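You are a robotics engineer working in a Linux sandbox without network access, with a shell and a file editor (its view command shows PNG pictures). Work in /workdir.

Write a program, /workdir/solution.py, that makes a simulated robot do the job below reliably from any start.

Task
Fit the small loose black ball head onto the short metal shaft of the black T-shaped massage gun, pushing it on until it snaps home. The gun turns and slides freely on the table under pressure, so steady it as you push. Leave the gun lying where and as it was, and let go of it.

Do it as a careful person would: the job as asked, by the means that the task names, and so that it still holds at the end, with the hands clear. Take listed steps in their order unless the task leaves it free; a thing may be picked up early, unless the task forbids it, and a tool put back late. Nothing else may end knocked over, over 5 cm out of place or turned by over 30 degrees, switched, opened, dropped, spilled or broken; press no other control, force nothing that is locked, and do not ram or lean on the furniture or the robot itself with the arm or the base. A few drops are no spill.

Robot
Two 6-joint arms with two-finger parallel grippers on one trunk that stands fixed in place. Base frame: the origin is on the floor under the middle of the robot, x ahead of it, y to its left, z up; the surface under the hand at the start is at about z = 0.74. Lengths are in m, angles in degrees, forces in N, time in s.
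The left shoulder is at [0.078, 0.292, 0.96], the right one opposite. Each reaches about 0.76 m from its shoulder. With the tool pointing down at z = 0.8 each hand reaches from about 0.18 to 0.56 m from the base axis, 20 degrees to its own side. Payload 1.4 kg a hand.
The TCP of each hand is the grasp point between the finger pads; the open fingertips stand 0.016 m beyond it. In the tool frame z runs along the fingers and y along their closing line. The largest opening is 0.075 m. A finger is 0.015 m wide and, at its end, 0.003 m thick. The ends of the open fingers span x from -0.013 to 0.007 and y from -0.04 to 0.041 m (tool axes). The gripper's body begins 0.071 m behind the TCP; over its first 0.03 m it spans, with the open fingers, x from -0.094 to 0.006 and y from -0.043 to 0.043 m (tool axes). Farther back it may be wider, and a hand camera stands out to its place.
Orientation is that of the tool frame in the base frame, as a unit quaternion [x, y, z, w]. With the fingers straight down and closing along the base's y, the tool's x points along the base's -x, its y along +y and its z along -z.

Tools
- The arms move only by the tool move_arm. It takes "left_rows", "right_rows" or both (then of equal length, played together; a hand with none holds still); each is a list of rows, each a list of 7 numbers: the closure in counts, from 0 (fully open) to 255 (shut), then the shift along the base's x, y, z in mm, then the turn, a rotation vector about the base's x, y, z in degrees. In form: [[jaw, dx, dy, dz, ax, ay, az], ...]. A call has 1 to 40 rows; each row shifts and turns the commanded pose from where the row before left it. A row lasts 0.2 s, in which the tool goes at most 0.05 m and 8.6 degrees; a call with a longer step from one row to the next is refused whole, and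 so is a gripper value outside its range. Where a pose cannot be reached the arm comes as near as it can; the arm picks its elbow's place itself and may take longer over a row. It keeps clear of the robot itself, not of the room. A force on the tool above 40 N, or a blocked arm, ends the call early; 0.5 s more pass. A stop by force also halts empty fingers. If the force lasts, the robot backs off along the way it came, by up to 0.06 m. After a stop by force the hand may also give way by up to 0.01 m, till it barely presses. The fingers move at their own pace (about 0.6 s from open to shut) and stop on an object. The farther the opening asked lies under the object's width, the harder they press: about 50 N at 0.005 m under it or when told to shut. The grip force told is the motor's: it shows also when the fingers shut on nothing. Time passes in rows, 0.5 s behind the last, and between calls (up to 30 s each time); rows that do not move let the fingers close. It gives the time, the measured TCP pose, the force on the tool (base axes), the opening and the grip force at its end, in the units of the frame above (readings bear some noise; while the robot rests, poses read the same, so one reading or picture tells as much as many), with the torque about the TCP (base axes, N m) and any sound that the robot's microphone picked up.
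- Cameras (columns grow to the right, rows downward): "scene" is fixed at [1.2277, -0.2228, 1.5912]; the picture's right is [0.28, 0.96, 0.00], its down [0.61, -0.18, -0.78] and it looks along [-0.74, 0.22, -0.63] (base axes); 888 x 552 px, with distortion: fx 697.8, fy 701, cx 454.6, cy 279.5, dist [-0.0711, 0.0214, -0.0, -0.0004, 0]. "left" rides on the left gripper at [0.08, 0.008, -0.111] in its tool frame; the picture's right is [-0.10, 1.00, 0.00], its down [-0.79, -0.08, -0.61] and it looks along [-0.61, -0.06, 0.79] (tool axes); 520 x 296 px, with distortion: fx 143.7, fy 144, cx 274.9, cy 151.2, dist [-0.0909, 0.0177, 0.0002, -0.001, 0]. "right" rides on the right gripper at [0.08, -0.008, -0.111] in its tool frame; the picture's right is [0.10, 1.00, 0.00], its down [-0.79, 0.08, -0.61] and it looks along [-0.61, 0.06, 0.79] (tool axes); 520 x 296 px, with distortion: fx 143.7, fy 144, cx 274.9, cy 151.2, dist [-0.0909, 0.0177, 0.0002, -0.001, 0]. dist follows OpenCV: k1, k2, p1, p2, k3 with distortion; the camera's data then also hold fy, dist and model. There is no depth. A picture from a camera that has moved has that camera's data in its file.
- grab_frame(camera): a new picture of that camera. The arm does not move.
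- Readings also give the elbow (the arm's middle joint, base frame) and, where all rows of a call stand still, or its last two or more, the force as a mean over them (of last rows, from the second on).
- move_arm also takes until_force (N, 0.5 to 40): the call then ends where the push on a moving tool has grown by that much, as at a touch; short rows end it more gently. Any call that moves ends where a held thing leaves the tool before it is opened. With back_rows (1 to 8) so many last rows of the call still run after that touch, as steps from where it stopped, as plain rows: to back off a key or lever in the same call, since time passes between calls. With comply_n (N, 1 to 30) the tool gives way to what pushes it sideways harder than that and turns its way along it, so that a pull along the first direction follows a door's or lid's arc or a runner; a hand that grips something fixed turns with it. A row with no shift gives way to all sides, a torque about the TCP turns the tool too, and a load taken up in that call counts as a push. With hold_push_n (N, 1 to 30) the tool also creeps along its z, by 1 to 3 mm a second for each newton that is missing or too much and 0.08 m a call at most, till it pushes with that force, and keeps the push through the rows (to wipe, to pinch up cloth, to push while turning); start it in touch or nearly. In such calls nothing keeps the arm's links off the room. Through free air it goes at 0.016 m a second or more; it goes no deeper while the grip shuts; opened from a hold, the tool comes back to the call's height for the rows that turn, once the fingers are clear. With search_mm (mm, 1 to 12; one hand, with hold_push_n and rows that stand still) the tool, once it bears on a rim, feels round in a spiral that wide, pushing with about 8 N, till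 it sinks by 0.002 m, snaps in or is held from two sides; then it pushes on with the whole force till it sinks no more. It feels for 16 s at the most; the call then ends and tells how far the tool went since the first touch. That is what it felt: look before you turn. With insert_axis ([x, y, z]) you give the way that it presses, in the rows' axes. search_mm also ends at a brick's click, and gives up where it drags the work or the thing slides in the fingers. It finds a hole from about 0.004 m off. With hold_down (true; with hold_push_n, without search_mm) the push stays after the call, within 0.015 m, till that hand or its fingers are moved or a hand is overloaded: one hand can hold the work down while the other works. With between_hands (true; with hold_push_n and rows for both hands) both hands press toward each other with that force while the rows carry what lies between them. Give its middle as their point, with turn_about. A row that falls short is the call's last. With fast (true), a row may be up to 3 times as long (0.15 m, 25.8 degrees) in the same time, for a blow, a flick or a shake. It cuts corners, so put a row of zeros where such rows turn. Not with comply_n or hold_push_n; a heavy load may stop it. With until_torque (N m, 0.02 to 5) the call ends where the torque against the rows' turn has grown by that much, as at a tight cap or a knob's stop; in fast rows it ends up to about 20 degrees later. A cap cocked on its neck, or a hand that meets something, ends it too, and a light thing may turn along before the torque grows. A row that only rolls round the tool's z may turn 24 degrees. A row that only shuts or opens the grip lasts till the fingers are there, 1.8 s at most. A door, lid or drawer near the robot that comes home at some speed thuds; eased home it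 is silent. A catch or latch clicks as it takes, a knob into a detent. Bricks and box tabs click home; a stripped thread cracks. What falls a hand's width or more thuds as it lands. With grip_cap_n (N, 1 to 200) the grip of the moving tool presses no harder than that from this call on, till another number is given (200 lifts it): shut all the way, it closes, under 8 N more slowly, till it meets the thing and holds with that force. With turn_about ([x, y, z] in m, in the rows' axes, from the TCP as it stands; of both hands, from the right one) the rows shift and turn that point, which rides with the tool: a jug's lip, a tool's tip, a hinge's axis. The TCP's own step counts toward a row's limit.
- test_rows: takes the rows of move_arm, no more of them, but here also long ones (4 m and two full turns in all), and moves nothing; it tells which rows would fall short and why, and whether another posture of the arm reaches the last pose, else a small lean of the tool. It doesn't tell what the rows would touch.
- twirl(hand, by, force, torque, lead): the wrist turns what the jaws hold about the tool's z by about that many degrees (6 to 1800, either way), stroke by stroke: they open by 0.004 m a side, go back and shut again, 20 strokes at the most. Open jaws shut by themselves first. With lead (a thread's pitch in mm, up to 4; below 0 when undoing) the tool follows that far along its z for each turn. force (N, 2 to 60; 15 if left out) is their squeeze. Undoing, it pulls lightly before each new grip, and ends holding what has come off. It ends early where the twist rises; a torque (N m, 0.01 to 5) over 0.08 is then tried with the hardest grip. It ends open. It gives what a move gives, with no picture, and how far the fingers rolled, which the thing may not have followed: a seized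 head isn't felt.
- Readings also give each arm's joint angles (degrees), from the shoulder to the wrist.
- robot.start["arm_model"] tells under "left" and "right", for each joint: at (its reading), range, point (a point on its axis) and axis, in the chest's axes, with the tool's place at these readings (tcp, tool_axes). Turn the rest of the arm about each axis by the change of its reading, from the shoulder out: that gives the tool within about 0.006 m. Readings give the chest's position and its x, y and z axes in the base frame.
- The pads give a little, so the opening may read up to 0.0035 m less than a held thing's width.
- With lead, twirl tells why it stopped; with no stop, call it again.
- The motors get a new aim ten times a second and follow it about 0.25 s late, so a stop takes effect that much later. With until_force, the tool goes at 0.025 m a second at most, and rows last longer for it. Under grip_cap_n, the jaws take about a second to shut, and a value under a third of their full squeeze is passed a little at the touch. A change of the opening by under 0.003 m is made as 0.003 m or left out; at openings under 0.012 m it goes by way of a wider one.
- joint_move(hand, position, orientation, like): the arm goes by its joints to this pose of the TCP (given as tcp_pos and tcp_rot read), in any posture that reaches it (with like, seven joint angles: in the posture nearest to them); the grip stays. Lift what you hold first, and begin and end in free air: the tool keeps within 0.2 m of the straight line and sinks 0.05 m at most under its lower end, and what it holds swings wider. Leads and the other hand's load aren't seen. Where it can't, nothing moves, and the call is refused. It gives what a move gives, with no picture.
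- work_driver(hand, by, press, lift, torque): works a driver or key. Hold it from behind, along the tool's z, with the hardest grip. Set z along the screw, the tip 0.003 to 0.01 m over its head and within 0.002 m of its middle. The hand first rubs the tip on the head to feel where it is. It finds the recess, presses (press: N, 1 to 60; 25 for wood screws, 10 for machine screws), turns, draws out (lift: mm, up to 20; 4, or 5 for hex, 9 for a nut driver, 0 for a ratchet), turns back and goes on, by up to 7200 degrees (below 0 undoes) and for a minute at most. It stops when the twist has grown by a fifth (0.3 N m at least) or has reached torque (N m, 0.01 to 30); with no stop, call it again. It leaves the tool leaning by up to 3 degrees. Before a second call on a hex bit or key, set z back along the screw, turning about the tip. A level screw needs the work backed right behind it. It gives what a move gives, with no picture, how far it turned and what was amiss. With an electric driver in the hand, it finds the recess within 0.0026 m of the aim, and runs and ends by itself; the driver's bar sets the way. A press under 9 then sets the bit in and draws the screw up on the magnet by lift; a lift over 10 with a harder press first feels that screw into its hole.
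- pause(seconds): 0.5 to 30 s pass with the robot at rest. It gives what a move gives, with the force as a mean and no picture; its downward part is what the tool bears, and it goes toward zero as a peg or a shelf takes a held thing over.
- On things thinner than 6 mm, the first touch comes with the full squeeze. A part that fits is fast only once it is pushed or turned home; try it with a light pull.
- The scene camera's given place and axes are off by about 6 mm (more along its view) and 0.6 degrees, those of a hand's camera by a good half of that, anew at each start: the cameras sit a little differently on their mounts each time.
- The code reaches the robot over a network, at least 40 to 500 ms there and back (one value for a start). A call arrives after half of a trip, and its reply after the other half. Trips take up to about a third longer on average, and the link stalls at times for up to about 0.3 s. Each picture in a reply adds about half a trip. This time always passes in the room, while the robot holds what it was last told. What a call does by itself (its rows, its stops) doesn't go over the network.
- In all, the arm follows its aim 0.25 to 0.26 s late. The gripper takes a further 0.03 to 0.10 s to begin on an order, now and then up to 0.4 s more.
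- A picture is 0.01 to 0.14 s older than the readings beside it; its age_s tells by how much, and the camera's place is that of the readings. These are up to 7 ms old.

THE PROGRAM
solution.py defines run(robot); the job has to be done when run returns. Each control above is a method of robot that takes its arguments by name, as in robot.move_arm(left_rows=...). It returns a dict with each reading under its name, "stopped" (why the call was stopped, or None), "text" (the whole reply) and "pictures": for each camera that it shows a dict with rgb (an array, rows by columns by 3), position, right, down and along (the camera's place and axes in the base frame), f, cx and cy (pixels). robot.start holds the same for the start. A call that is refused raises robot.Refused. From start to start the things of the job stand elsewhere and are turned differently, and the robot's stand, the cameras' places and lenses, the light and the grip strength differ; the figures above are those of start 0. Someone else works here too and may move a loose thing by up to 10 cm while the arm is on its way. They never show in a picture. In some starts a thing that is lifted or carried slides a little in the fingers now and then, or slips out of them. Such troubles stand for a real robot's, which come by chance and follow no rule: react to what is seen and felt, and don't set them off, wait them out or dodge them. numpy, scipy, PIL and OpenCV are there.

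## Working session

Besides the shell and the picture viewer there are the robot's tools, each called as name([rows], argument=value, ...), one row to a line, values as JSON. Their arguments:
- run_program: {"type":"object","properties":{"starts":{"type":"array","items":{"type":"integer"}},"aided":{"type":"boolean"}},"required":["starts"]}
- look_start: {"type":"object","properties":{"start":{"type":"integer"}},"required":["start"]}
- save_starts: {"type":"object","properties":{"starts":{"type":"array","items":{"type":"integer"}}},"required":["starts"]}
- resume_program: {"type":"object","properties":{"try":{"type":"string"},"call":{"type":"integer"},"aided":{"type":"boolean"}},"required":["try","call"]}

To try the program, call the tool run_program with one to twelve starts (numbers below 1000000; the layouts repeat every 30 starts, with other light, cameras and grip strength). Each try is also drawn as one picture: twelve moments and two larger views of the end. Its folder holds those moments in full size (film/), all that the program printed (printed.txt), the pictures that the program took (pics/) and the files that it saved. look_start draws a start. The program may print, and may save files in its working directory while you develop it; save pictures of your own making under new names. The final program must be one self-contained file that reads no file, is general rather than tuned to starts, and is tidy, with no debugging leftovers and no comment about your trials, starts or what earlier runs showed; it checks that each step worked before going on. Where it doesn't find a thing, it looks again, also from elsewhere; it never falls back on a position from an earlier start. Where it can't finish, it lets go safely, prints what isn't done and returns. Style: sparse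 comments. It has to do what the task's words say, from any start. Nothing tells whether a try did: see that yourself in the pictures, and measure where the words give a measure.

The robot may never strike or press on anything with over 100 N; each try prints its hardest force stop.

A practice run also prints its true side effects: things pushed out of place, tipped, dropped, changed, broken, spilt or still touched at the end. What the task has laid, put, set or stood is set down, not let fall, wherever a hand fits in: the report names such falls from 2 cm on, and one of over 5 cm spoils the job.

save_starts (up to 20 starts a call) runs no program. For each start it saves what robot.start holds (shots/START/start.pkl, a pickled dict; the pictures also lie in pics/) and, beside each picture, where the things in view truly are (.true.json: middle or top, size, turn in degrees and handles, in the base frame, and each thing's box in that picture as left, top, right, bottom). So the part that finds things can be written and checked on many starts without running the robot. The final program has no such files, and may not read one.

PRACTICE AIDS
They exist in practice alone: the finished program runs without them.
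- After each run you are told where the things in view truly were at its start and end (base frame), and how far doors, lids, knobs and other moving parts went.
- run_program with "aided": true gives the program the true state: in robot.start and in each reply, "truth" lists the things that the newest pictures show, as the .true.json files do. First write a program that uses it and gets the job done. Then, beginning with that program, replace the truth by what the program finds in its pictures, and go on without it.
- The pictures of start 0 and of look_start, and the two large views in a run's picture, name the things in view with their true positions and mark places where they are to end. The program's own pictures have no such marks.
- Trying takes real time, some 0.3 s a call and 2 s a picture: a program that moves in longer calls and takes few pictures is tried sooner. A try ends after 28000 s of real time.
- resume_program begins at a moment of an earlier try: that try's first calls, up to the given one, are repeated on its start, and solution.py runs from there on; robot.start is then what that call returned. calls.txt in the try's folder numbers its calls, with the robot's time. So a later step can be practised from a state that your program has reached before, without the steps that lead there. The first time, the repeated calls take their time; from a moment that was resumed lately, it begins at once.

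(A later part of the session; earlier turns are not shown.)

```bash
cd /workdir; cat dev/p3.py
```

```text
# ---------------------------------------------------------------- doing

SHUT = 255
BALL_SLACK, GUN_SLACK = np.array([0.002, 0.0007, 0.0016]), np.array([0.0025, 0.0015, 0.0025])
# Stages of lowering a hand: height over the grasp, multiple of the slack, opening.
GUN_STAGES = ((HOVER, 8, OPEN), (0.03, 4, OPEN), (0, 1, OPEN))
BALL_STAGES = (*GUN_STAGES[:2], (0.01, 3, OPEN), (0, 1.5, 0.053), (0, 1, 0.04))
# Small corrections spare the shoulder, whose friction is the greatest.
NIMBLE = np.array([1, 0, 1, 1, 1, 0.2])
# Forces up to these may be the joints' friction alone.
FRICTION = np.array([16, 16, 5.5])
# Loads on the ball, toward the gun and down: to feel whether the shaft has caught it, and to push it home.
FEELS = ((3, 0), (3, 5), (-6, 0))
PUSHES = ((4, 5), (7, 11), (7, 17), (7, 22), (6, 27), (5, 32))
# Where to aim beside the shaft (mm) and how to tip the ball (about x and y in degrees), one attempt after another.
ATTEMPTS = [(0, 0, 0), (2.5, 0, 0), (-2.5, 0, 0), (0, 20, 0), (0, -20, 0), (0, 10, 18), (0, -10, 18), (0, -10, -18), (0, 10, -18),
            (0, 36, 0), (0, -36, 0)]
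# Places from which a hand can look at the table, y being to its own side.
LOOKOUTS = np.array([[0.3, 0.36, 1.0], [0.42, 0.12, 0.94], [0.34, -0.02, 0.92]])
EVERY_CAMERA = (*HANDS, "scene")


def strides(hand, joints):
    """The shifts (mm) and turns (degrees) from each posture to the next."""
    positions, axes = forward(hand, joints)
    return np.c_[1000 * np.diff(positions, axis=0), rotvec(axes[1:] @ np.swapaxes(axes[:-1], 1, 2)) / DEG]


def straying(first, second):
    """How far any end of the gun differs between two poses."""
    return size((on(first, GUN_TIPS)[0] - on(second, GUN_TIPS)[0])[:, :2]).max()


class Arms:
    """Moves and looks, keeping the tracker up to date."""

    def __init__(self, robot):
        self.robot = robot
        self.tracker = Tracker(robot.start)
        self.aim = {hand: self.tracker.joints(hand) for hand in HANDS}
        self.jaw = {hand: 0 for hand in HANDS}
        self.holder, self.snapped = None, False
        pictures = robot.start["pictures"]
        for hand in HANDS:
            self.tracker.calibrate(hand, pictures[hand])
        for camera in ("scene", *HANDS):
            self.tracker.see(camera, pictures[camera])
        self.planner = Planner(self.tracker, self.tracker.clutter(pictures))

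    @property
    def gun(self):
        return self.tracker.frame("gun")

    def listen(self, reply):
        heard = str(reply.get("heard", ""))
        if "snap" in heard or "pop" in heard:
            self.snapped = heard.rfind("snap") > heard.rfind("pop")
        return reply

    def move(self, paths, step=0.03, still=0):
        """Play paths of joint postures, one for each hand named; False if the robot cut them short."""
        corners = {hand: np.vstack([self.aim[hand], path]) for hand, path in paths.items()}
        if not all(np.isfinite(path).all() for path in corners.values()):
            return False
        rows = {hand: [] for hand in paths}
        for leg in range(len(next(iter(corners.values()))) - 1):
            rough = [strides(hand, np.linspace(*path[leg:leg + 2], 11)) for hand, path in corners.items()]
            count = int(max(10 * max(size(steps[:, :3]).max() / 1000 / step, size(steps[:, 3:]).max() / 7) for steps in rough)) + 1
            for hand, path in corners.items():
                rows[hand] += strides(hand, np.linspace(*path[leg:leg + 2], count + 1)).tolist()
        rows = {hand + "_rows": [[self.jaw[hand], *row] for row in steps + [[0] * 6] * still] for hand, steps in rows.items()}
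        for first in range(0, len(next(iter(rows.values()))), 40):
            reply = self.listen(self.robot.move_arm(**{name: steps[first:first + 40] for name, steps in rows.items()}))
            self.tracker.follow(reply)
            short = [hand for hand in paths if reply["stopped"] or any(key.startswith(hand + " hand out of reach") for key in reply)]
            if short:
                self.aim.update({hand: self.tracker.joints(hand) if hand in short else corners[hand][-1] for hand in paths})
                return False
        self.aim.update({hand: path[-1] for hand, path in corners.items()})
        return True

    def set_jaw(self, hand, gap):
        jaw, self.jaw[hand] = self.jaw[hand], int(SHUT * (1 - gap / OPEN))
        if jaw != self.jaw[hand]:
            self.move({hand: self.aim[hand]})

    def shift(self, hand, offset):
        position, axes = forward(hand, self.aim[hand])
        for share in (1, 0.7, 0.4):
            joints = inverse(hand, position + share * offset, axes)
            if joint_margin(joints) > 0:
                return self.move({hand: joints}, 0.015)

    def play(self, moves):
        for hand, path in moves:
            if path is None or not self.move({hand: path[1:]}, 0.02 if hand == self.tracker.carrier else 0.035, 1):
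                raise Trouble(f"the {hand} arm did not get through")

    def travel(self, hand, position, axes, above):
        """Go to a place `above` a tool pose."""
        goal, target = (inverse(hand, position + offset, axes) for offset in (above, 0))
        other = self.tracker.joints(OTHER[hand])
        if not np.isfinite([goal, target]).all():
            raise Trouble(f"a place is out of the {hand} hand's reach")
        if self.holder:
            self.play([(hand, self.planner.way(hand, self.aim[hand], goal, other)[1])])
        else:
            self.play(self.planner.passage(hand, self.aim[hand], goal, self.planner.spheres(hand, np.array([goal, target])), other))

    def step_aside(self, hand, postures, guns):
        """Move a hand clear of these postures of the other arm and these poses of the gun."""
        centres, radii = self.planner.spheres(OTHER[hand], postures)
        taken = np.concatenate([centres, [on(gun, GUN_TIPS)[0] for gun in guns]], 1), np.r_[radii, [0.04] * len(GUN_TIPS)]
        self.play(self.planner.passage(OTHER[hand], postures[0], postures[0], taken, self.tracker.joints(hand))[:-1])

    def flex(self, hand, force):
        """By how much to aim the soft joints beyond where they are for the tool to push with this force."""
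        return jacobian(hand, self.tracker.joints(hand)).T @ force / STIFFNESS

    def eased(self, hand, down):
        """The aim at which a hand presses down with just this force."""
        return self.aim[hand] + self.flex(hand, (self.tracker.force[hand][2] - down) * UP)

    def miss(self, hand, point, target, axes):
        """How far a point of the tool is from its target, and by what angle the tool is off."""
        position, now = self.tracker.frame(hand)
        return target - position - now @ point, size(rotvec(axes @ now.T))

    def within(self, hand, point, target, axes, slack):
        """`slack` holds the tolerated offsets as rows, at right angles to one another."""
        offset, angle = self.miss(hand, point, target, axes)
        return size(slack @ offset / dot(slack, slack)) < 1 and angle < 3.5 * DEG

    def steer(self, hand, point, target, axes, slack, tries=8):
        """Bring a point of the tool to a target, correcting by the readings for sag and friction."""
        for again in range(tries):
            if hand != self.tracker.carrier and self.tracker.force[hand][2] > FRICTION[2]:
                self.tracker.touch_table(hand)
                self.move({hand: self.eased(hand, 0)}, 0.012)
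            offset, angle = self.miss(hand, point, target, axes)
            stuck = again and any(-np.sign(offset) * self.tracker.force[hand] > FRICTION)
            if stuck or self.within(hand, point, target, axes, slack) or (self.snapped and hand == self.tracker.carrier):
                return
            joints = self.tracker.joints(hand)
            if size(offset) > 0.01 or angle > 3.5 * DEG:
                step = inverse(hand, *self.tracker.as_read(hand, target - axes @ point, axes)) - joints
            else:
                step = 0.85 * NIMBLE * (np.linalg.pinv(jacobian(hand, joints) * NIMBLE) @ offset)
            if not self.move({hand: self.aim[hand] + step}, 0.012, 3):
                raise Trouble(f"the {hand} hand could not get where it had to be")

    def look(self, *cameras):
        """The best that any of these cameras can tell of the gun and of the ball."""
        reports = [self.tracker.see(camera, self.listen(self.robot.grab_frame(camera=camera))["pictures"][camera]) for camera in cameras]
        return {thing: max((report[thing] for report in reports), key=("hidden", "missing", "seen").index) for thing in LOOSE}

    def locate(self, thing):
        """Find a loose thing, if need be all over the table and from other places."""
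        if self.look("scene")[thing] == "seen" or self.look(*HANDS)[thing] == "seen":
            return
        self.tracker.known.discard(thing)
        for lookout, hand in product(LOOKOUTS, [hand for hand in HANDS if hand != self.holder]):
            with suppress(Trouble):
                self.travel(hand, lookout * [1, np.sign(ARM_BASE[hand][1]), 1], turn(np.pi) @ tilted(0, 0)[0], 0)
            if self.look("scene", hand)[thing] == "seen":
                return
        raise Trouble(f"the {thing} is nowhere to be seen")


class Job(Arms):
    def __init__(self, robot):
        super().__init__(robot)
        self.plan = None
        self.ball_rest = self.held_axes = None  # where the ball lay, and the tool's axes as it took it
        self.gun_rest = None

    def places(self):
        """Where the things that lie loose are."""
        tips = on(self.gun, GUN_TIPS)[0]
        return np.vstack([tips, self.tracker.frame("ball")[0]]) if not self.tracker.carrier else tips

    def line_up(self, hand, point, grasp, slack, height):
        """Steer an open hand to a height over its grasp; tells what its camera made of the things, or None if one was moved."""
        places = self.places()
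        for again in range(8):
            target, axes = grasp()
            if again or height < HOVER:
                self.steer(hand, point, target + height * UP, axes, slack[:, None] * axes.T)
            report = self.look(hand)
            if report["gun"] == "missing":
                self.look("scene")
            if size(self.places() - places).max() > 0.02:
                return None
            target, axes = grasp()
            if self.within(hand, point, target + height * UP, axes, 1.3 * slack[:, None] * axes.T):
                break
        return report

    def close_in(self, hand, thing, point, grasp, slack, stages):
        """Lower an open hand around a loose thing, looking on the way; False if something was moved meanwhile."""
        self.set_jaw(hand, OPEN)
        target, axes = grasp()
        self.travel(hand, target - axes @ point, axes, HOVER * UP)
        for height, wide, gap in stages:
            before = self.tracker.read[hand][0]
            self.set_jaw(hand, gap)
            if gap < LOOSE_GAP and size(self.tracker.read[hand][0] - before) > 0.0015:  # a fingertip drags
                self.tracker.touch_table(hand)
            report = self.line_up(hand, point, grasp, wide * slack, height)
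            if not report or report[thing] == "missing" or (report[thing] == "hidden" and height == HOVER):
                self.set_jaw(hand, OPEN)
                self.shift(hand, (HOVER - height) * UP)
                return False
        return True

    def fetch_ball(self):
        for again in range(6):
            for thing in LOOSE:
                if thing not in self.tracker.known or (again and thing == "ball"):
                    self.locate(thing)
            self.plan = self.planner.plan()
            hand = self.plan["carrier"]
            if self.close_in(hand, "ball", BALL_IN_TOOL, lambda: (self.tracker.frame("ball")[0], self.plan["pick"]), BALL_SLACK, BALL_STAGES):
                self.ball_rest = self.tracker.frame("ball")[0]
                self.grip_ball(hand)
                self.shift(hand, HOVER * UP)
                self.check_ball()
                self.look(hand)
                return
        raise Trouble("the ball could not be picked up")

    def grip_ball(self, hand):
        self.held_axes = self.tracker.frame(hand)[1]
        self.set_jaw(hand, 0)
        self.tracker.take_ball(hand)
        self.check_ball()

    def has_ball(self):
        return 0.02 < self.tracker.gap[self.tracker.carrier] < 0.033

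    def check_ball(self):
        if not self.has_ball():
            raise Trouble("the ball is not in the fingers")

    def hold_gun(self):
        for _ in range(6):
            self.locate("gun")
            self.plan = self.planner.plan([self.tracker.carrier], self.held_axes)
            if self.grip_gun():
                return
        raise Trouble("the gun could not be gripped")

    def grip_gun(self):
        hand, (position, axes) = OTHER[self.plan["carrier"]], self.plan["hold"]
        if not self.close_in(hand, "gun", GUN_IN_TOOL, lambda: on(self.gun, position + axes @ GUN_IN_TOOL, axes), GUN_SLACK, GUN_STAGES):
            return False
        self.gun_rest, self.plan["place"] = self.gun_rest or self.gun, self.plan["place"] or self.gun
        self.set_jaw(hand, 0)
        self.holder = hand
        self.tracker.gripped.add("gun")
        self.tracker.loosen(GUN, [0.0015, 0.0015, 0.0005, 0.005, 0.01, 0.03])
        self.check_gun()
        self.look(hand)
        return True

    def has_gun(self):
        return 0.03 < self.tracker.gap[self.holder] < 0.047

    def check_gun(self):
        if not self.has_gun():
            raise Trouble("the gun is not in the fingers")

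    def slide_gun(self, place, slack):
        """Slide the gripped gun over the table to a pose."""
        hand = self.holder
        for _ in range(6):
            gun, (position, axes) = self.gun, self.tracker.frame(hand)
            if straying(gun, place) < slack:
                return
            grip = (position - gun[0]) @ gun[1], gun[1].T @ axes
            poses = [between(gun, place, share) for share in np.linspace(0, 1, 2 + int(straying(gun, place) / 0.02))]
            path = np.array([inverse(hand, *self.tracker.as_read(hand, *on(pose, *grip))) for pose in poses])
            if joint_margin(path).min() < 0:
                raise Trouble("the gun could not be slid that far")
            self.step_aside(OTHER[hand], path, poses)
            arrived = self.move({hand: path[1:] + self.aim[hand] - path[0]}, 0.012, 1)
            self.tracker.carry_gun(hand, (position, axes))
            self.check_gun()
            self.look(hand, "scene")
            if not arrived:
                raise Trouble("the gun could not be slid")

    def bring_ball(self, offset, axes, slack, cameras):
        """Steer the ball to an offset from its seat until the cameras agree that it is there."""
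        hand = self.tracker.carrier
        for _ in range(4):
            if self.snapped:
                return
            limits = np.array(slack)[:, None] * self.gun[1].T
            self.steer(hand, self.tracker.state[BALL], *on(self.gun, SEAT + offset, axes), limits, 5)
            self.check_ball()
            self.look(*cameras)
            if self.within(hand, self.tracker.state[BALL], *on(self.gun, SEAT + offset, axes), 1.4 * limits):
                return

    def press(self, rest, along, down):
        """From the postures `rest`, press the ball toward the gun and down while the holder bears against it."""
        shaft = self.gun[1][:, 0]
        loads = {self.tracker.carrier: -along * shaft - down * UP,
                 self.holder: 0.5 * along * shaft - (0.5 * abs(along) + 0.4 * max(down, -2 * down)) * UP}
        self.move({hand: rest[hand] + self.flex(hand, load) for hand, load in loads.items()}, 0.008, 2)
        for hand in HANDS:
            self.tracker.loosen(POSE_ERROR[hand], [0.0007] * 3 + [0.005] * 3)
        self.tracker.loosen(GUN, [0.001, 0.001, 0.0005, 0.005, 0.01, 0.01])
        self.check_ball()

    def withstands(self, loads):
        """Put one load after another on the ball; True if it snapped home or stayed on the shaft throughout."""
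        rest, stayed = {**self.aim, self.tracker.carrier: self.eased(self.tracker.carrier, 1.5)}, True
        for along, down in loads:
            if stayed and not self.snapped:
                self.press(rest, along, down)
                stayed = self.snapped or self.on_shaft()
        if stayed:
            self.press(rest, 0, 0)
        else:
            self.move({self.holder: rest[self.holder]}, 0.008)
        return stayed

    def on_shaft(self):
        self.look(*HANDS)
        offset = self.tracker.ball_on_gun() - SEAT
        return size(offset[:2]) < 0.0045 and -0.003 < offset[2] < 0.007

    def seek_shaft(self):
        """Offer the ball to the shaft till it snaps home or is caught."""
        for aside, *tip in ATTEMPTS:
            axes = rot(np.r_[tip, 0] * DEG) @ self.plan["fit"]
            if any(tip) and not self.planner.can_fit(self.tracker.carrier, axes):
                continue
            self.bring_ball([0.01, aside / 1000, 0.001], axes, [0.003, 0.002, 0.0025], EVERY_CAMERA)
            for height in (-0.0015, 0.0025):
                self.bring_ball([0.0007, aside / 1000, height], axes, [0.0018, 0.001, 0.0015], HANDS)
            if self.withstands(FEELS):
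                return
            self.check_gun()
        raise Trouble("the ball does not go onto the shaft")

    def regrip_ball(self):
        """Let the caught ball come square on the shaft, and take it again."""
        hand = self.tracker.carrier
        axes = self.tracker.frame(hand)[1]
        self.set_jaw(hand, LOOSE_GAP)
        self.tracker.seat_ball(0.003)
        if self.on_shaft():
            self.line_up(hand, BALL_IN_TOOL, lambda: (self.tracker.frame("ball")[0], axes), BALL_SLACK, 0)
        if not self.on_shaft():
            self.tracker.lose_ball()
            raise Trouble("the ball fell off the shaft")
        self.grip_ball(hand)
        self.plan["fit"] = self.gun[1].T @ self.held_axes

    def fit_ball(self):
        hand = self.tracker.carrier
        target, axes = on(self.gun, SEAT, self.plan["fit"])
        self.travel(hand, target - axes @ BALL_IN_TOOL, axes, self.gun[1] @ APPROACH)
        self.check_ball()
        self.look(*EVERY_CAMERA)
        self.bring_ball([0.02, 0, 0.022], self.plan["fit"], [0.005] * 3, [hand])
        for _ in range(4):
            self.seek_shaft()
            if not self.snapped:
                self.regrip_ball()
                self.withstands(PUSHES)
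            if self.snapped:
                return
        raise Trouble("the ball did not snap home")

    def release_ball(self):
        hand = self.tracker.carrier
        self.set_jaw(hand, LOOSE_GAP)
        if self.snapped:
            self.tracker.seat_ball(0.001)
        else:
            self.tracker.lose_ball()
        away, closing = self.gun[1] @ APPROACH, self.tracker.frame(hand)[1][:, 1]
        self.shift(hand, away - (away @ closing) * closing)
        self.look(*HANDS)

    def release_gun(self):
        hand, self.holder = self.holder, None
        self.set_jaw(hand, OPEN - 0.01)
        self.tracker.gripped.discard("gun")
        self.tracker.settle_gun(0.002)
        position, axes = self.tracker.read[hand]
        with suppress(Trouble):
            self.step_aside(OTHER[hand], inverse(hand, position + 0.04 * UP, axes)[None], [self.gun])
        self.shift(hand, HOVER * UP)

    def clear_hands(self):
        for hand in HANDS:
            with suppress(Trouble):
                self.step_aside(hand, self.tracker.joints(OTHER[hand])[None], [self.gun])

    def leave_gun(self):
        """Put the gun back as it lay, should it have left that pose, and let go of it."""
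        for again in range(3):
            if self.holder or self.grip_gun():
                try:
                    self.slide_gun(self.gun_rest, 0.005)
                finally:
                    self.release_gun()
            self.clear_hands()
            self.locate("gun")
            if straying(self.gun, self.gun_rest) < 0.015:
                return
        raise Trouble("the gun does not lie as it did")

    def check_fit(self):
        if self.look(*EVERY_CAMERA)["ball"] == "missing" or not self.snapped:
            self.tracker.lose_ball()
            popped, self.snapped = not self.snapped, False
            self.locate("ball")
            if popped or size(self.tracker.ball_on_gun() - SEAT) > 0.015:
                raise Trouble("the ball came off again")

    def work(self):
        """Do whatever is still left to do."""
        if not self.snapped:
            if self.holder:
                self.leave_gun()
            if not self.tracker.carrier:
                self.fetch_ball()
            self.hold_gun()
            self.slide_gun(self.plan["place"], 0.012)
            self.fit_ball()
            self.release_ball()
        self.leave_gun()
        self.check_fit()

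    def back_off(self):
        """After trouble: note what has left the fingers and lift the hands that hold nothing down."""
        self.planner.care *= 2
        if self.tracker.carrier and (self.snapped or not self.has_ball()):
            self.release_ball()
        elif self.tracker.bearer == "gun" and not self.snapped:
            self.tracker.lose_ball()
        if self.holder and not self.has_gun():
            self.release_gun()
        for hand in HANDS:
            if hand != self.holder:
                if hand != self.tracker.carrier:
                    self.set_jaw(hand, OPEN)
                self.shift(hand, max(TABLE + 0.08 - self.tracker.read[hand][0][2], 0) * UP)

    def put_ball_back(self):
        hand = self.tracker.carrier
        point = self.tracker.state[BALL].copy()
        self.travel(hand, self.ball_rest - self.held_axes @ point, self.held_axes, HOVER * UP)
        self.steer(hand, point, self.ball_rest, self.held_axes, 0.002 * np.eye(3))
        self.release_ball()

    def give_up(self):
        if self.holder:
            with suppress(Trouble):
                self.leave_gun()
        if self.tracker.carrier:
            self.put_ball_back()
        self.clear_hands()


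def run(robot):
    job, troubles = Job(robot), (Trouble, robot.Refused)
    for _ in range(5):
        try:
            return job.work()
        except troubles as trouble:
            reason = trouble
            with suppress(*troubles):
                job.back_off()
    with suppress(*troubles):
        job.give_up()
    print(f"Not done: {'the gun is not back in place' if job.snapped else 'the ball head is not fitted'} ({reason}).")
```

```bash
cd /workdir; sed -n 296,352p dev/p1.py; cat dev/lg.sh dev/shim.py dev/replay.py dev/t16.py; ls runs | tail -20
```

```text
class Tracker:
    """Kalman filter over the gun, the ball and the errors of arms and cameras, fed by outline edges.

    The gun is its middle with roll, pitch and yaw; the ball is in the frame of its bearer, a hand or the gun, if it has one.
    """

    def __init__(self, start):
        self.state = np.r_[WORK_SPOT, np.zeros(4), WORK_SPOT, np.zeros(28)]
        self.cov = np.diag(np.r_[LOOSE["gun"][1], LOOSE["ball"][1], [0.008] * 3, [0.6 * DEG] * 3,
                                 HAND_SPREAD, HAND_SPREAD, [0.003] * 6, [0.3] * 3] ** 2)
        self.known, self.gripped, self.bearer = set(), set(), None
        self.read, self.gap, self.force, self.mount = {}, {}, {}, {}
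        self.follow(start)
        for hand in HANDS:
            view, (position, axes) = View(start["pictures"][hand]), self.read[hand]
            self.mount[hand] = (view.position - position) @ axes, axes.T @ view.axes

    @property
    def carrier(self):
        return self.bearer if self.bearer in HANDS else None

    def frame(self, thing, state=None):
        """Position and axes of the gun, the ball or a hand's tool."""
        state = self.state if state is None else state
        if thing == "gun":
            axes = rot(state[5] * UP) @ rot([state[3], state[4], 0])
            return state[:3] - axes @ GUN_MIDDLE, axes
        if thing == "ball":
            position, axes = self.frame(self.bearer, state) if self.bearer else (np.zeros(3), np.eye(3))
            return position + axes @ state[BALL], np.eye(3)
        position, axes = self.read[thing]
        error = state[POSE_ERROR[thing]]
        return position + error[:3], rot(error[3:]) @ axes

    def ball_on_gun(self):
        origin, axes = self.frame("gun")
        return (self.frame("ball")[0] - origin) @ axes

    def as_read(self, hand, position, axes):
        error = self.state[POSE_ERROR[hand]]
        return position - error[:3], rot(-error[3:]) @ axes

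    def joints(self, hand):
        return inverse(hand, *self.read[hand])

    def follow(self, reply):
        for hand in HANDS:
            self.gap[hand], self.force[hand] = reply[hand + "_finger_gap"], np.array(reply[hand + "_wrist_force"])
            self.moved_to(hand, np.array(reply[hand + "_tcp_pos"]), Rotation.from_quat(reply[hand + "_tcp_rot"]).as_matrix())

    def moved_to(self, hand, position, axes):
        before = self.read.get(hand, (position, axes))
        shift, angle = size(position - before[0]), size(rotvec(axes @ before[1].T))
        play = np.clip(0.4 * shift, 0.0001, 0.0006)
        drift = np.repeat([size([play, 0.02 * shift, 0.008 * angle]), size([4 * play, 0.1 * shift, 0.04 * angle])], 3)
        drift = np.minimum(drift, 0.95 * HAND_SPREAD)
# lg.sh RUN FROMREGEX NLINES : compact log
awk -v p="$2" '$0~p{f=1} f' /workdir/runs/$1/log.txt | head -$3 | sed -E 's/ dg\[.*//; s/  +/ /g; s/\[ /[/g; s/ move / /' | cut -c1-${4:-170}
import sys,pickle,time,traceback,os,copy,numpy as np
import sol
from sol import *
np.set_printoptions(precision=1,suppress=True,linewidth=250,sign=' ')
LOG=open('log.txt','w',buffering=1); EV=[]; GUNS=[]; S={'n':0,'clock':0,'truth':{},'depth':0}
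def log(*a): print(*a,file=LOG)
def desc(R):
    hd=(np.degrees(np.arctan2(-R[0,1],R[1,1]))+180)%360
    return f'{hd:.0f}/{np.degrees(np.arcsin(-R[2,0])):.0f}/{np.degrees(np.arcsin(R[2,1])):.0f}'
def truth_of(T):
    g,b=T.get('massage gun'),T.get('ball head')
    if not g or not b: return None
    G=turn(g['yaw']*DEG); t=np.array(g['centre'])+G@[.046,.047,.001]
    return t,G,np.array(b['centre']),b['tilt'],g['tilt']
def line(k,T):
    t=truth_of(T); o=f'est{k.ball_on_gun()*1000}'
    if t:
        f=k.frame('gun'); o+=f' true{(t[2]-t[0])@t[1]*1000} tilt{t[3]}/{t[4]} dg{(f[0]-t[0])*1000}{np.degrees(rotvec(f[1]@t[1].T))[2]:.1f} db{(k.frame("ball")[0]-t[2])*1000}'
    return o
class Proxy:
    Refused=Exception
    def __init__(s,r): s.r=r; s.start=r.start; s.Refused=r.Refused; s.note(r.start)
    def note(s,r):
        for t in r.get('truth') or []: S['truth'][t['name']]=t
        S['clock']=r.get('clock',S['clock'])
    def __getattr__(s,n):
        def f(**k):
            r=getattr(s.r,n)(**k); S['n']+=1; s.note(r)
            if n=='grab_frame' and r.get('heard'): log('      grab !!',r['heard'])
            t=S['truth'].get('massage gun')
            if t and n!='grab_frame': GUNS.append((S['n'],*t['centre'][:2],t['yaw'],t['foot_top_z'][1]))
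            if n!='grab_frame':
                ex={a:v for a,v in r.items() if not a.startswith(('left_tcp','right_tcp','chest')) and not a.endswith(('_force','mean force','_torque','_gap','joint angles','_elbow',"tool's z of")) and a not in('text','clock','truth','pictures') and 'stops so far' not in a and v}
                hs=[h for h in HANDS if h+'_rows' in k or k.get('hand')==h]; t=truth_of(S['truth'])
                log(f"  {S['n']:3d} {S['clock']:5.1f} {n[:4]}",*[f"{h[0]}{len(k.get(h+'_rows',[]))} p{np.array(r[h+'_tcp_pos'])*1000} F{np.array(r.get(h+'_mean force',r[h+'_wrist_force']))} g{r[h+'_finger_gap']*1000:.1f}" for h in hs],f'true{(t[2]-t[0])@t[1]*1000} t{t[3]}' if t else '',('!!',ex) if ex else '')
            return r
        return f
def record(name):
    f=getattr(Tracker,name)
    def g(s,*a):
        top=S['depth']==0; S['depth']+=1
        try: r=f(s,*a)
        finally: S['depth']-=1
        if top:
            if name=='follow': a=({k:v for k,v in a[0].items() if k not in('pictures','text')},)
            EV.append((name,a,dict(S['truth']),S['n'],set(s.gripped)))
            if name=='touch_table': log('   !! touch',a[0])
            if name=='see':
                l=([f[2:] for f in S.pop('fits',[]) if f[0] is s.state]+[(0,{})])[0]; log(f"L {S['n']:3d} {a[0][:5]:5s} {r['gun'][0]}{r['ball'][0]} c{l[0]:.0f}",' '.join(f'{t[0]}{v[0]*100:.0f}/{v[1]*100:.0f}' for t,v in l[1].items()),line(s,S['truth']))
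        return r
    setattr(Tracker,name,g)
for n in('follow','see','calibrate','take_ball','seat_ball','lose_ball','settle_gun','loosen','reset','carry_gun','touch_table'): record(n)
_fit=Tracker.fit
def fit(s,*a):
    r=_fit(s,*a); S.setdefault('fits',[]).append(r); return r
Tracker.fit=fit
def announce(name):
    f=getattr(Job,name)
    def g(s,*a,**k):
        log('#',name,*[np.round(np.array(x)*1000,1) if isinstance(x,(list,np.ndarray)) and np.ndim(x)==1 and not isinstance(x[0],str) else x for x in a if not callable(x) and not isinstance(x,(dict,tuple)) and not (isinstance(x,list) and isinstance(x[0],tuple)) and np.ndim(x)<2])
        try: return f(s,*a,**k)
        except Trouble as e: log('## trouble in',name,e); raise
    setattr(Job,name,g)
for n in 'regrip_ball seek_shaft fetch_ball hold_gun fit_ball release_ball release_gun leave_gun bring_ball press locate close_in put_ball_back back_off slide_gun give_up step_aside clear_hands'.split():
    if hasattr(Job,n): announce(n)
_plan=Planner.plan
def plan(s,*a,**k):
    t0=time.time(); p=_plan(s,*a,**k); log(f"# plan {p['cost']:.2f} carrier {p['carrier']} hold {p['hold'][0][:2]*1000} {desc(p['hold'][1])} fit {desc(p['fit'])} pick {desc(p['pick'])} {'slide'+str(np.r_[(p['place'][0]+p['place'][1]@GUN_MIDDLE-s.tracker.state[:3])[:2]*1000,rotvec(p['place'][1]@s.tracker.frame('gun')[1].T)[2]/DEG].round().astype(int)) if p['place'] else ''} {time.time()-t0:.1f}s"); return p
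Planner.plan=plan
def run(robot):
    try: sol.run(Proxy(robot))
    except Exception: traceback.print_exc(file=LOG); print(traceback.format_exc()[-400:])
    finally:
        b=S['truth'].get('ball head'); log('GUNS',GUNS); b and log('BALLZ',b['foot_top_z'])
        log('END',S['n'],S['clock'],truth_of(S['truth']) and ((lambda t:((t[2]-t[0])@t[1]*1000,t[3]))(truth_of(S['truth']))))
        pickle.dump((robot.start,EV),open('events.pkl','wb'))
"""replay.py [-v] RUNGLOB... : feed recorded events to the tracker in p1.py"""
import sys,pickle,glob,time,os,numpy as np
os.environ['OMP_NUM_THREADS']='1'
exec(open(os.environ.get('P1','/workdir/dev/p1.py')).read())
np.set_printoptions(precision=1,suppress=True,linewidth=250,sign=' ')
_fit=Tracker.fit
def fit(s,*a):
    r=_fit(s,*a); s.fits=getattr(s,'fits',[])+[r]; return r
Tracker.fit=fit
V='-v' in sys.argv; N=[int(a[2:]) for a in sys.argv if a.startswith('-n')]
for d in [d for p in sys.argv[1:] if p[0]!='-' for d in sorted(glob.glob(f'/workdir/runs/{p}'))]:
    st,EV=pickle.load(open(d+'/events.pkl','rb')); k=Tracker(st); E=[]; t0=time.time(); miss=0; ns=0; Q=[]
    for name,a,T,n,g in EV:
        if N and n>N[0]: break
        if name=='follow' and n==0: continue
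        if name in('see','follow'): k.gripped=set(g)
        k.fits=[]; r=getattr(k,name)(*a); k.last=([f[2:] for f in k.fits if f[0] is k.state]+[(0,{})])[0]
        if name=='see' and 'gun' in k.last[1]: Q.append((k.last[1]['gun'][0]/k.last[1]['gun'][1],k.last[0]))
        if name=='see' and 'massage gun' in T and 'ball head' in T:
            gn,b=T['massage gun'],T['ball head']; G=turn(gn['yaw']*DEG); t=np.array(gn['centre'])+G@[.046,.047,.001]
            true=(np.array(b['centre'])-t)@G*1000; e=k.ball_on_gun()*1000-true; f=k.frame('gun'); ns+=1
            miss+=sum(v=='missing' for v in r.values())
            if k.carrier==a[0] and size(true-[28,0,0])<30 and 'gun' in g: E.append(e)
            if V: print(f"{n:3d} {a[0][:5]:5s} {r['gun'][0]}{r['ball'][0]} c{k.last[0]:.0f}",' '.join(f'{t[0]}{v[0]*100:.0f}/{v[1]*100:.0f}' for t,v in k.last[1].items()),f'true{true} err{e} dg{(f[0]-t)*1000}{np.degrees(rotvec(f[1]@G.T))[2]:.1f}')
    E=np.array(E).reshape(-1,3)
    print(os.path.basename(d),f'n{len(E)} missing{miss}',*(['mean',E.mean(0),'max',abs(E).max(0)] if len(E) else []),f'{(time.time()-t0)/ns:.2f}s gun{len(Q)}/{ns} share{np.mean(Q,0)[0]:.2f} clash{np.mean(Q,0)[1]:.1f}')
import sys,pickle,glob,os,numpy as np
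os.environ['OMP_NUM_THREADS']='1'
exec(open(os.environ.get('P1','/workdir/dev/p1.py')).read())
np.set_printoptions(precision=1,suppress=True,linewidth=250,sign=' ',floatmode='fixed')
st,EV=pickle.load(open(f'runs/{sys.argv[1]}/events.pkl','rb')); k=Tracker(st); h=sys.argv[2]; lo,hi=map(int,sys.argv[3:5])
for name,a,T,n,g in EV:
    if name=='follow' and n==0: continue
    if n>hi: break
    if name in('see','follow'): k.gripped=set(g)
    getattr(k,name)(*a)
    if n>=lo and (name in('touch_table','calibrate') and a[0]==h or name=='see' and a[0]==h):
        p,A=k.frame(h); e=k.state[POSE_ERROR[h]]; tips=np.vstack([finger(FINGER_INNER_EDGE,s,k.gap[h]) for s in (1,-1)])
        print(n,name[:3],'err',e[:3]*1000,e[3:]/DEG,'mount',k.state[MOUNT_ERROR[h]]*1000,f'bias{k.state[EDGE_BIAS[h]]:.2f}','ball',(k.frame('ball')[0]-p)@A*1000,f'tip{(k.placed(h,tips,k.state)[:,2].min()-TABLE)*1000:.1f}')
042_start33
042_start34
042_start37
042_start42
042_start43
042_start44
043_start46
043_start49
043_start50
043_start51
043_start53
043_start54
043_start55
043_start57
044_start48
044_start52
044_start56
044_start58
044_start59
044_start87
```

```bash
cd /workdir; sed -n 346,360p dev/p1.py; bash dev/lg.sh 044_start59 '# plan' 150 165; ls runs/044_start59 runs/044_start59/film
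```

```text
    def moved_to(self, hand, position, axes):
        before = self.read.get(hand, (position, axes))
        shift, angle = size(position - before[0]), size(rotvec(axes @ before[1].T))
        play = np.clip(0.4 * shift, 0.0001, 0.0006)
        drift = np.repeat([size([play, 0.02 * shift, 0.008 * angle]), size([4 * play, 0.1 * shift, 0.04 * angle])], 3)
        drift = np.minimum(drift, 0.95 * HAND_SPREAD)
        keep = np.ones(len(self.state))
        keep[POSE_ERROR[hand]] = np.sqrt(1 - (drift / HAND_SPREAD) ** 2)
        self.state, self.cov = self.state * keep, self.cov * np.outer(keep, keep)
        self.loosen(POSE_ERROR[hand], drift)
        self.read[hand] = position, axes

    def loosen(self, part, spread):
        self.cov[part, part] += np.diag(np.square(spread))
# plan 1.85 carrier right hold [-60.8 -44.5] 87/-25/7 fit 162/-30/0 pick 110/-30/0 slide[-77 -92 -40] 2.9s
# close_in right ball [-1. 0. 8.5] [2. 0.7 1.6]
 1 8.9 r12 p[429.5 -63.5 828. ] F[0.6 0.2 1.2] g75.0 true[-71.9 -252. -6. ] t0 
L 2 right ss c11 g50/72 b100/100 r100/100 est[-70.4 -253.7 -2.4] true[-71.9 -252. -6. ] tilt0/1
 3 10.8 r5 p[428.7 -61.4 816.1] F[-6.1 -0.4 1.2] g75.0 true[-71.9 -252. -6. ] t0 
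L 4 right ss c12 g48/73 b100/100 r100/100 est[-70.6 -253.7 -2.7] true[-71.9 -252. -6. ] tilt0/1
 5 12.8 r6 p[426.7 -61.3 787.7] F[-2.4 0. 1.5] g75.0 true[-71.9 -252. -6. ] t0 
L 6 right ss c4 g45/57 b100/100 r100/100 est[-71.5 -253.8 -2.1] true[-71.9 -252. -6. ] tilt0/1
 7 14.9 r4 p[424.6 -60.5 785.8] F[0.9 -0.2 1.1] g75.0 true[-71.9 -252. -6. ] t0 
L 8 right ss c11 g47/57 b100/100 r100/100 est[-72. -253.6 -2.5] true[-71.9 -252. -6. ] tilt0/1
 9 16.8 r5 p[432.3 -55.7 779.1] F[-5.3 -0.6 6.2] g75.0 true[-71.9 -252. -6. ] t0 
 10 18.3 r5 p[435.3 -52.6 777.6] F[-1.1 0.8 8.2] g75.0 true[-71.9 -252. -6. ] t0 
 !! touch right
 11 19.8 r4 p[433.8 -42.2 795.4] F[-6.2 1.5 4.8] g75.0 true[-71.9 -252. -6. ] t0 
 12 21.8 r7 p[434.2 -52.4 779.9] F[0.8 2.1 6.6] g75.0 true[-71.9 -252. -6. ] t0 
 !! touch right
 13 23.0 r3 p[431.4 -46.3 793.4] F[-3.1 2. 4.2] g75.0 true[-71.9 -252. -6. ] t0 
 14 24.8 r6 p[431.2 -52.7 781.6] F[0.1 2.3 6.6] g75.0 true[-71.9 -252. -6. ] t0 
 !! touch right
 15 26.0 r3 p[427.8 -45.5 796.3] F[0.3 2.6 3.8] g75.0 true[-71.9 -252. -6. ] t0 
 16 27.8 r6 p[429.8 -53. 782.5] F[-2.1 2.1 6.7] g75.0 true[-71.9 -252. -6. ] t0 
 !! touch right
 17 28.9 r3 p[427.1 -46.6 797.3] F[6.8 2. 2.7] g75.0 true[-71.9 -252. -6. ] t0 
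 18 30.7 r6 p[429.2 -53.5 781.8] F[1. 2.4 6.8] g75.0 true[-71.9 -252. -6. ] t0 
 !! touch right
 19 31.9 r3 p[425.4 -47.9 794.1] F[-2.6 1.3 2.9] g75.0 true[-71.9 -252. -6. ] t0 
 20 33.6 r6 p[429.9 -54.3 781.7] F[-0.8 2.5 6.6] g75.0 true[-71.9 -252. -6. ] t0 
 !! touch right
 21 34.8 r3 p[428.5 -47.9 793.7] F[2.9 2.9 3.4] g75.0 true[-71.9 -252. -6. ] t0 
 22 36.6 r6 p[428.9 -55.3 781.6] F[1.3 2.9 6.4] g75.0 true[-71.9 -252. -6. ] t0 
L 23 right ss c3 g47/67 b100/100 r100/100 est[-72.1 -253.6 -3. ] true[-71.9 -252. -6. ] tilt0/1
 !! touch right
 24 38.1 r3 p[426.5 -49.7 794.2] F[5.7 2.6 3.1] g75.0 true[-71.9 -252. -6. ] t0 
 25 40.0 r6 p[429.3 -54.6 781.1] F[1.8 3.2 8.1] g75.0 true[-71.9 -252. -6. ] t0 
 !! touch right
 26 41.4 r4 p[427.8 -46.4 796.2] F[-2.1 2. 4.1] g75.0 true[-71.9 -252. -6. ] t0 
 27 43.4 r7 p[427.9 -54.6 783.1] F[-2.3 2.4 8.6] g75.0 true[-71.9 -252. -6. ] t0 
 !! touch right
 28 44.7 r4 p[426.8 -46.7 798.5] F[-2.9 2.4 4.1] g75.0 true[-71.9 -252. -6. ] t0 
 29 46.7 r7 p[427.5 -55.5 783.1] F[-2.5 2.6 9.5] g75.0 true[-71.9 -252. -6. ] t0 
 !! touch right
 30 48.0 r4 p[427.3 -44.8 801.9] F[3.9 3.8 1.4] g75.0 true[-71.9 -252. -6. ] t0 
 31 50.0 r7 p[428. -55.8 782. ] F[0.4 2.8 7.1] g75.0 true[-71.9 -252. -6. ] t0 
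 !! touch right
 32 51.4 r4 p[424.3 -47.5 799.9] F[-0.7 2.7 2.5] g75.0 true[-71.9 -252. -6. ] t0 
 33 53.3 r7 p[428.3 -56. 782.3] F[-0.5 2.1 8.2] g75.0 true[-71.9 -252. -6. ] t0 
 !! touch right
 34 54.8 r4 p[428.4 -47. 797.6] F[6.7 4.2 1.8] g75.0 true[-71.9 -252. -6. ] t0 
 35 56.8 r7 p[428.3 -56.4 781.5] F[-2.1 2.6 7. ] g75.0 true[-71.9 -252. -6. ] t0 
 !! touch right
 36 58.0 r3 p[426.4 -48.9 796. ] F[2.2 2.5 1.5] g75.0 true[-71.9 -252. -6. ] t0 
 37 59.7 r6 p[427.3 -57.2 781.5] F[-4.1 1.7 7. ] g75.0 true[-71.9 -252. -6. ] t0 
 !! touch right
 38 60.9 r3 p[422.2 -50.4 797.3] F[-6.5 0.2 5. ] g75.0 true[-71.9 -252. -6. ] t0 
 39 62.7 r6 p[425.7 -57.8 780.6] F[-3.7 1.2 7.5] g75.0 true[-71.9 -252. -6. ] t0 
L 40 right ss c2 g47/61 b100/100 r100/100 est[-72.1 -253.4 -3.3] true[-71.9 -252. -6. ] tilt0/1
 !! touch right
 41 64.1 r3 p[425.1 -50.4 792.8] F[-2.9 1. 2.8] g75.0 true[-71.9 -252. -6. ] t0 
 42 65.9 r6 p[429.6 -55.7 776.5] F[2.2 1.5 5.7] g75.0 true[-71.9 -252. -6. ] t0 
 !! touch right
 43 67.1 r3 p[423.5 -51.2 788.1] F[-5.8 0.6 2.6] g75.0 true[-71.9 -252. -6. ] t0 
 44 68.8 r6 p[427.5 -56.4 774.6] F[-1.6 0.8 5.7] g75.0 true[-71.9 -252. -6. ] t0 
 45 70.4 r5 p[427.9 -57.2 770.4] F[-0.2 0.8 7.7] g75.0 true[-71.9 -252. -6. ] t0 
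 !! touch right
 46 71.9 r4 p[416.5 -51. 783.9] F[1.5 0.3 1. ] g75.0 true[-71.9 -252. -6. ] t0 
 47 73.5 r5 p[413.6 -54.5 773.9] F[1.5 1. 5.5] g74.7 true[-71.9 -252. -6. ] t0 
 48 75.0 r5 p[412.8 -56. 768.8] F[-2.4 1.4 8. ] g74.5 true[-71.9 -252. -6. ] t0 
 !! touch right
 49 76.2 r3 p[419.4 -55.3 771. ] F[-1.8 0.4 0. ] g75.0 true[-71.9 -252. -6. ] t0 
 50 77.5 r4 p[421.3 -55.9 769.1] F[3.3 1.9 1.2] g74.7 true[-71.9 -252. -6. ] t0 
 51 78.9 r4 p[420.5 -57.2 767.5] F[2.6 1.5 2. ] g74.7 true[-71.9 -252. -6. ] t0 
 52 80.3 r4 p[420.2 -57.8 766.5] F[-0.2 1.7 3.4] g74.7 true[-71.9 -252. -6. ] t0 
L 53 right ss c3 g45/57 b100/100 r100/100 est[-72.1 -253.3 -3.4] true[-71.9 -252. -6. ] tilt0/1
 54 81.9 r4 p[419.7 -57.9 765.5] F[4. 2. 3.3] g74.7 true[-71.9 -252. -6. ] t0 
 55 83.3 r4 p[419.2 -58. 765. ] F[3.5 2.2 3.1] g74.7 true[-71.9 -252. -6. ] t0 
 56 84.6 r4 p[418.7 -58.4 764.5] F[2.5 2. 3.3] g75.0 true[-71.9 -252. -6. ] t0 
L 57 right ss c2 g43/56 b100/100 r100/100 est[-72.1 -253.3 -3.6] true[-71.9 -252. -6. ] tilt0/1
 58 85.9 r1 p[419.2 -61.6 760.8] F[1.1 1.2 3.4] g52.7 true[-71.9 -252. -6. ] t0 
 59 87.3 r4 p[418.2 -60.6 758.7] F[3.7 0.4 4.6] g52.7 true[-71.9 -252. -6. ] t0 
 60 88.7 r4 p[419.6 -60.3 760.8] F[-6.7 -0.9 9.2] g52.5 true[-71.9 -252. -6. ] t0 
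 !! touch right
 61 90.0 r4 p[419.3 -51. 774.9] F[-3.2 -0.1 0.9] g53.0 true[-71.9 -252. -6. ] t0 
 62 91.4 r4 p[416.7 -57.6 771.3] F[-6.2 -0.8 2.4] g53.0 true[-71.9 -252. -6. ] t0 
 63 92.8 r4 p[418.5 -58.9 767.9] F[0.7 0.3 1.1] g53.0 true[-71.9 -252. -6. ] t0 
L 64 right ss c34 g38/50 b100/100 est[-72.2 -251.3 -3.3] true[-71.9 -252. -6. ] tilt0/1
 65 94.4 r4 p[417.3 -58.7 764.5] F[-1.3 -0.9 3.1] g52.7 true[-71.9 -252. -6. ] t0 
 66 95.8 r4 p[417.1 -58.9 762.9] F[4.1 -0.9 2.9] g52.5 true[-71.9 -252. -6. ] t0 
 67 97.1 r4 p[416.7 -58.7 761.6] F[2.1 -1.3 4.8] g52.5 true[-71.9 -252. -6. ] t0 
L 68 right ss c13 g35/45 b100/100 est[-72. -251.1 -3.6] true[-71.9 -252. -6. ] tilt0/1
 69 98.7 r4 p[416.3 -58.5 758.9] F[2.8 -2.6 5.4] g52.5 true[-71.9 -252. -6. ] t0 
 70 100.1 r4 p[418. -57. 761.5] F[1.9 -2.6 7.7] g52.5 true[-71.9 -252. -6. ] t0 
 !! touch right
 71 101.3 r3 p[418.8 -41.9 776.5] F[-0.6 -0.7 -0.4] g53.0 true[-71.9 -252. -6. ] t0 
 72 102.8 r5 p[414.9 -50.6 766.9] F[2.8 0.7 -1.7] g53.0 true[-71.9 -252. -6. ] t0 
 73 104.2 r4 p[414. -55. 766.9] F[0.4 0.7 -1.2] g53.0 true[-71.9 -252. -6. ] t0 
 74 105.6 r4 p[414.7 -55.9 766.9] F[1.9 0.9 -2. ] g53.0 true[-71.9 -252. -6. ] t0 
L 75 right ss c14 g41/55 b100/100 est[-72. -250.4 -4.4] true[-71.9 -252. -6. ] tilt0/1
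 76 107.2 r4 p[415.3 -58. 765.8] F[-1.6 -0.1 -0.1] g53.0 true[-71.9 -252. -6. ] t0 
 77 108.6 r4 p[415.7 -58. 765.3] F[1. 0.5 0.4] g52.7 true[-71.9 -252. -6. ] t0 
L 78 right ss c3 g41/53 b100/100 est[-71.9 -250.3 -4.8] true[-71.9 -252. -6. ] tilt0/1
 79 110.2 r4 p[416. -57.9 763.7] F[4.8 0.6 -0.2] g52.7 true[-71.9 -252. -6. ] t0 
L 80 right ss c2 g38/52 b100/100 est[-71.9 -250.3 -5. ] true[-71.9 -252. -6. ] tilt0/1
 81 111.4 r1 p[417.8 -58.3 762.6] F[2.9 0.8 -0.5] g39.8 true[-71.9 -252. -6. ] t0 
 !! touch right
 82 112.8 r4 p[419.9 -57.6 771.9] F[-5.4 -0.8 2.3] g39.8 true[-71.9 -252. -6. ] t0 
 83 114.2 r4 p[419.4 -57.9 769.7] F[0.5 -0.4 1.4] g39.8 true[-71.9 -252. -6. ] t0 
 84 115.5 r4 p[414.7 -57.7 765.4] F[1.1 -0.6 0.5] g39.8 true[-71.9 -252. -6. ] t0 
 85 116.9 r4 p[414.8 -57.5 765.9] F[-4.8 -1.5 1.2] g39.8 true[-71.9 -252. -6. ] t0 
 86 118.3 r4 p[415.9 -57.2 766.6] F[-5.1 -1. 1.6] g39.8 true[-71.9 -252. -6. ] t0 
 87 119.6 r4 p[416.1 -57.1 767. ] F[-3.7 -0.9 1.1] g39.8 true[-71.9 -252. -6. ] t0 
L 88 right ss c21 g36/50 b94/94 est[-71.9 -249.4 -4.9] true[-71.9 -252. -6. ] tilt0/1
 89 121.3 r4 p[416.2 -56.8 765.4] F[-3. -0.9 1.5] g39.8 true[-71.9 -252. -6. ] t0 
 90 122.7 r4 p[416.7 -55.2 763.8] F[-0.8 -0.6 1.1] g39.8 true[-71.9 -252. -6. ] t0 
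 91 124.0 r4 p[416.6 -55.7 763.2] F[0.9 -0. 0.8] g39.8 true[-71.9 -252. -6. ] t0 
 92 125.4 r4 p[415.5 -56.1 762.1] F[1.7 0. 0.6] g39.8 true[-71.9 -252. -6. ] t0 
L 93 right ss c3 g33/48 b90/90 est[-71.7 -249.3 -5.1] true[-71.9 -252. -6. ] tilt0/1
 94 126.6 r1 p[414.6 -56.2 761.7] F[-2.1 -0.9 1.3] g25.3 true[-71.9 -252. -6. ] t1 
 95 128.2 r5 p[411.8 -57.4 810.5] F[2.1 0.4 -1.6] g25.3 true[-74.5 -253.9 42. ] t2 
L 96 right ss c4 g46/70 b46/46 est[-87.2 -252. 43.7] true[-74.5 -253.9 42. ] tilt2/1
# hold_gun
# locate gun
L 97 scene sh c6 g82/100 est[-86.5 -252.3 44.3] true[-74.5 -253.9 42. ] tilt2/1
# plan 1.86 carrier right hold [-60.8 -45. ] 86/-30/7 fit 165/-28/-1 pick 111/-28/-1 slide[-77 -93 -40] 0.3s
# close_in left gun [0. 0. 6.] [2.5 1.5 2.5]
 98 131.2 r6 p[398.7 -135.2 807.6] F[7.1 0.3 -2.7] g25.3 true[-64.9 -328.6 40. ] t3 
 99 135.4 l18 p[498.3 135.9 828.1] F[-7.5 7.8 1.2] g75.0 true[-64.9 -328.6 40. ] t3 
L 100 left sh c4 g94/97 l100/100 est[-74.5 -330.4 42.4] true[-64.9 -328.6 40. ] tilt3/1
 101 137.5 l6 p[498.1 124.4 803.3] F[0. 0.2 1.9] g75.0 true[-64.9 -328.6 40. ] t3 
L 102 left sh c3 g96/100 l100/100 est[-74.5 -330.5 42.4] true[-64.9 -328.6 40. ] tilt3/1
 103 139.5 l6 p[494.1 125.2 771.1] F[-0.8 1.5 2.2] g75.0 true[-64.9 -328.6 40. ] t3 
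L 104 left sh c3 g79/94 l95/100 est[-74.5 -330.4 42.2] true[-64.9 -328.6 40. ] tilt3/1
 105 141.5 l1 p[493.5 125.9 768.6] F[-0. 0.5 1.1] g36.7 true[-48.3 -328.5 40. ] t3 
L 106 left sh c3 g49/60 est[-60.8 -331.2 42.1] true[-48.3 -328.5 40. ] tilt3/1
# slide_gun 0.012
# step_aside right
 107 143.1 r4 p[418. -188.9 806.5] F[1.1 -0.3 -0.3] g25.3 true[-10. -369.5 40. ] t3 
 108 147.5 l19 p[422. 44.5 770.1] F[2.9 -1.6 -0.3] g36.5 true[142.8 -176.8 40. ] t3 
L 109 left sm c1 g57/59 est[133.7 -176.8 37.8] true[142.8 -176.8 40. ] tilt3/1
L 110 scene sh c9 g54/59 est[137.3 -184.6 36.7] true[142.8 -176.8 40. ] tilt3/1
# fit_ball
 111 151.3 r13 p[524.5 -21. 811.3] F[5.9 1.5 -0.7] g25.3 true[63.3 -8. 34. ] t10 
L 112 left ss c4 g56/58 b23/46 est[57.3 -11.6 40.3] true[63.3 -8. 34. ] tilt10/1
L 113 right ss c53 g40/46 b46/46 est[63.5 -13.1 33.2] true[63.8 -7.1 35. ] tilt10/1
L 114 scene sh c1 g53/59 est[63.4 -13.2 33.3] true[63.8 -7.1 36. ] tilt10/1
# bring_ball [20. 0. 22.] [5. 5. 5.] ['right']
## trouble in bring_ball the right hand could not get where it had to be
## trouble in fit_ball the right hand could not get where it had to be
# back_off
 115 152.8 r1 p[529.6 -20.1 828.9] F[-9. -1.6 1.1] g25.3 true[65.3 -1. 56. ] t11 
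# leave_gun
runs/044_start59:
calls.txt
events.pkl
film
film.png
log.txt
pics
printed.txt
solution.py

runs/044_start59/film:
00_0s.png
01_40s.png
02_78s.png
03_111s.png
04_148s.png
05_173s.png
06_193s.png
07_220s.png
08_272s.png
09_322s.png
10_357s.png
11_362s.png
```

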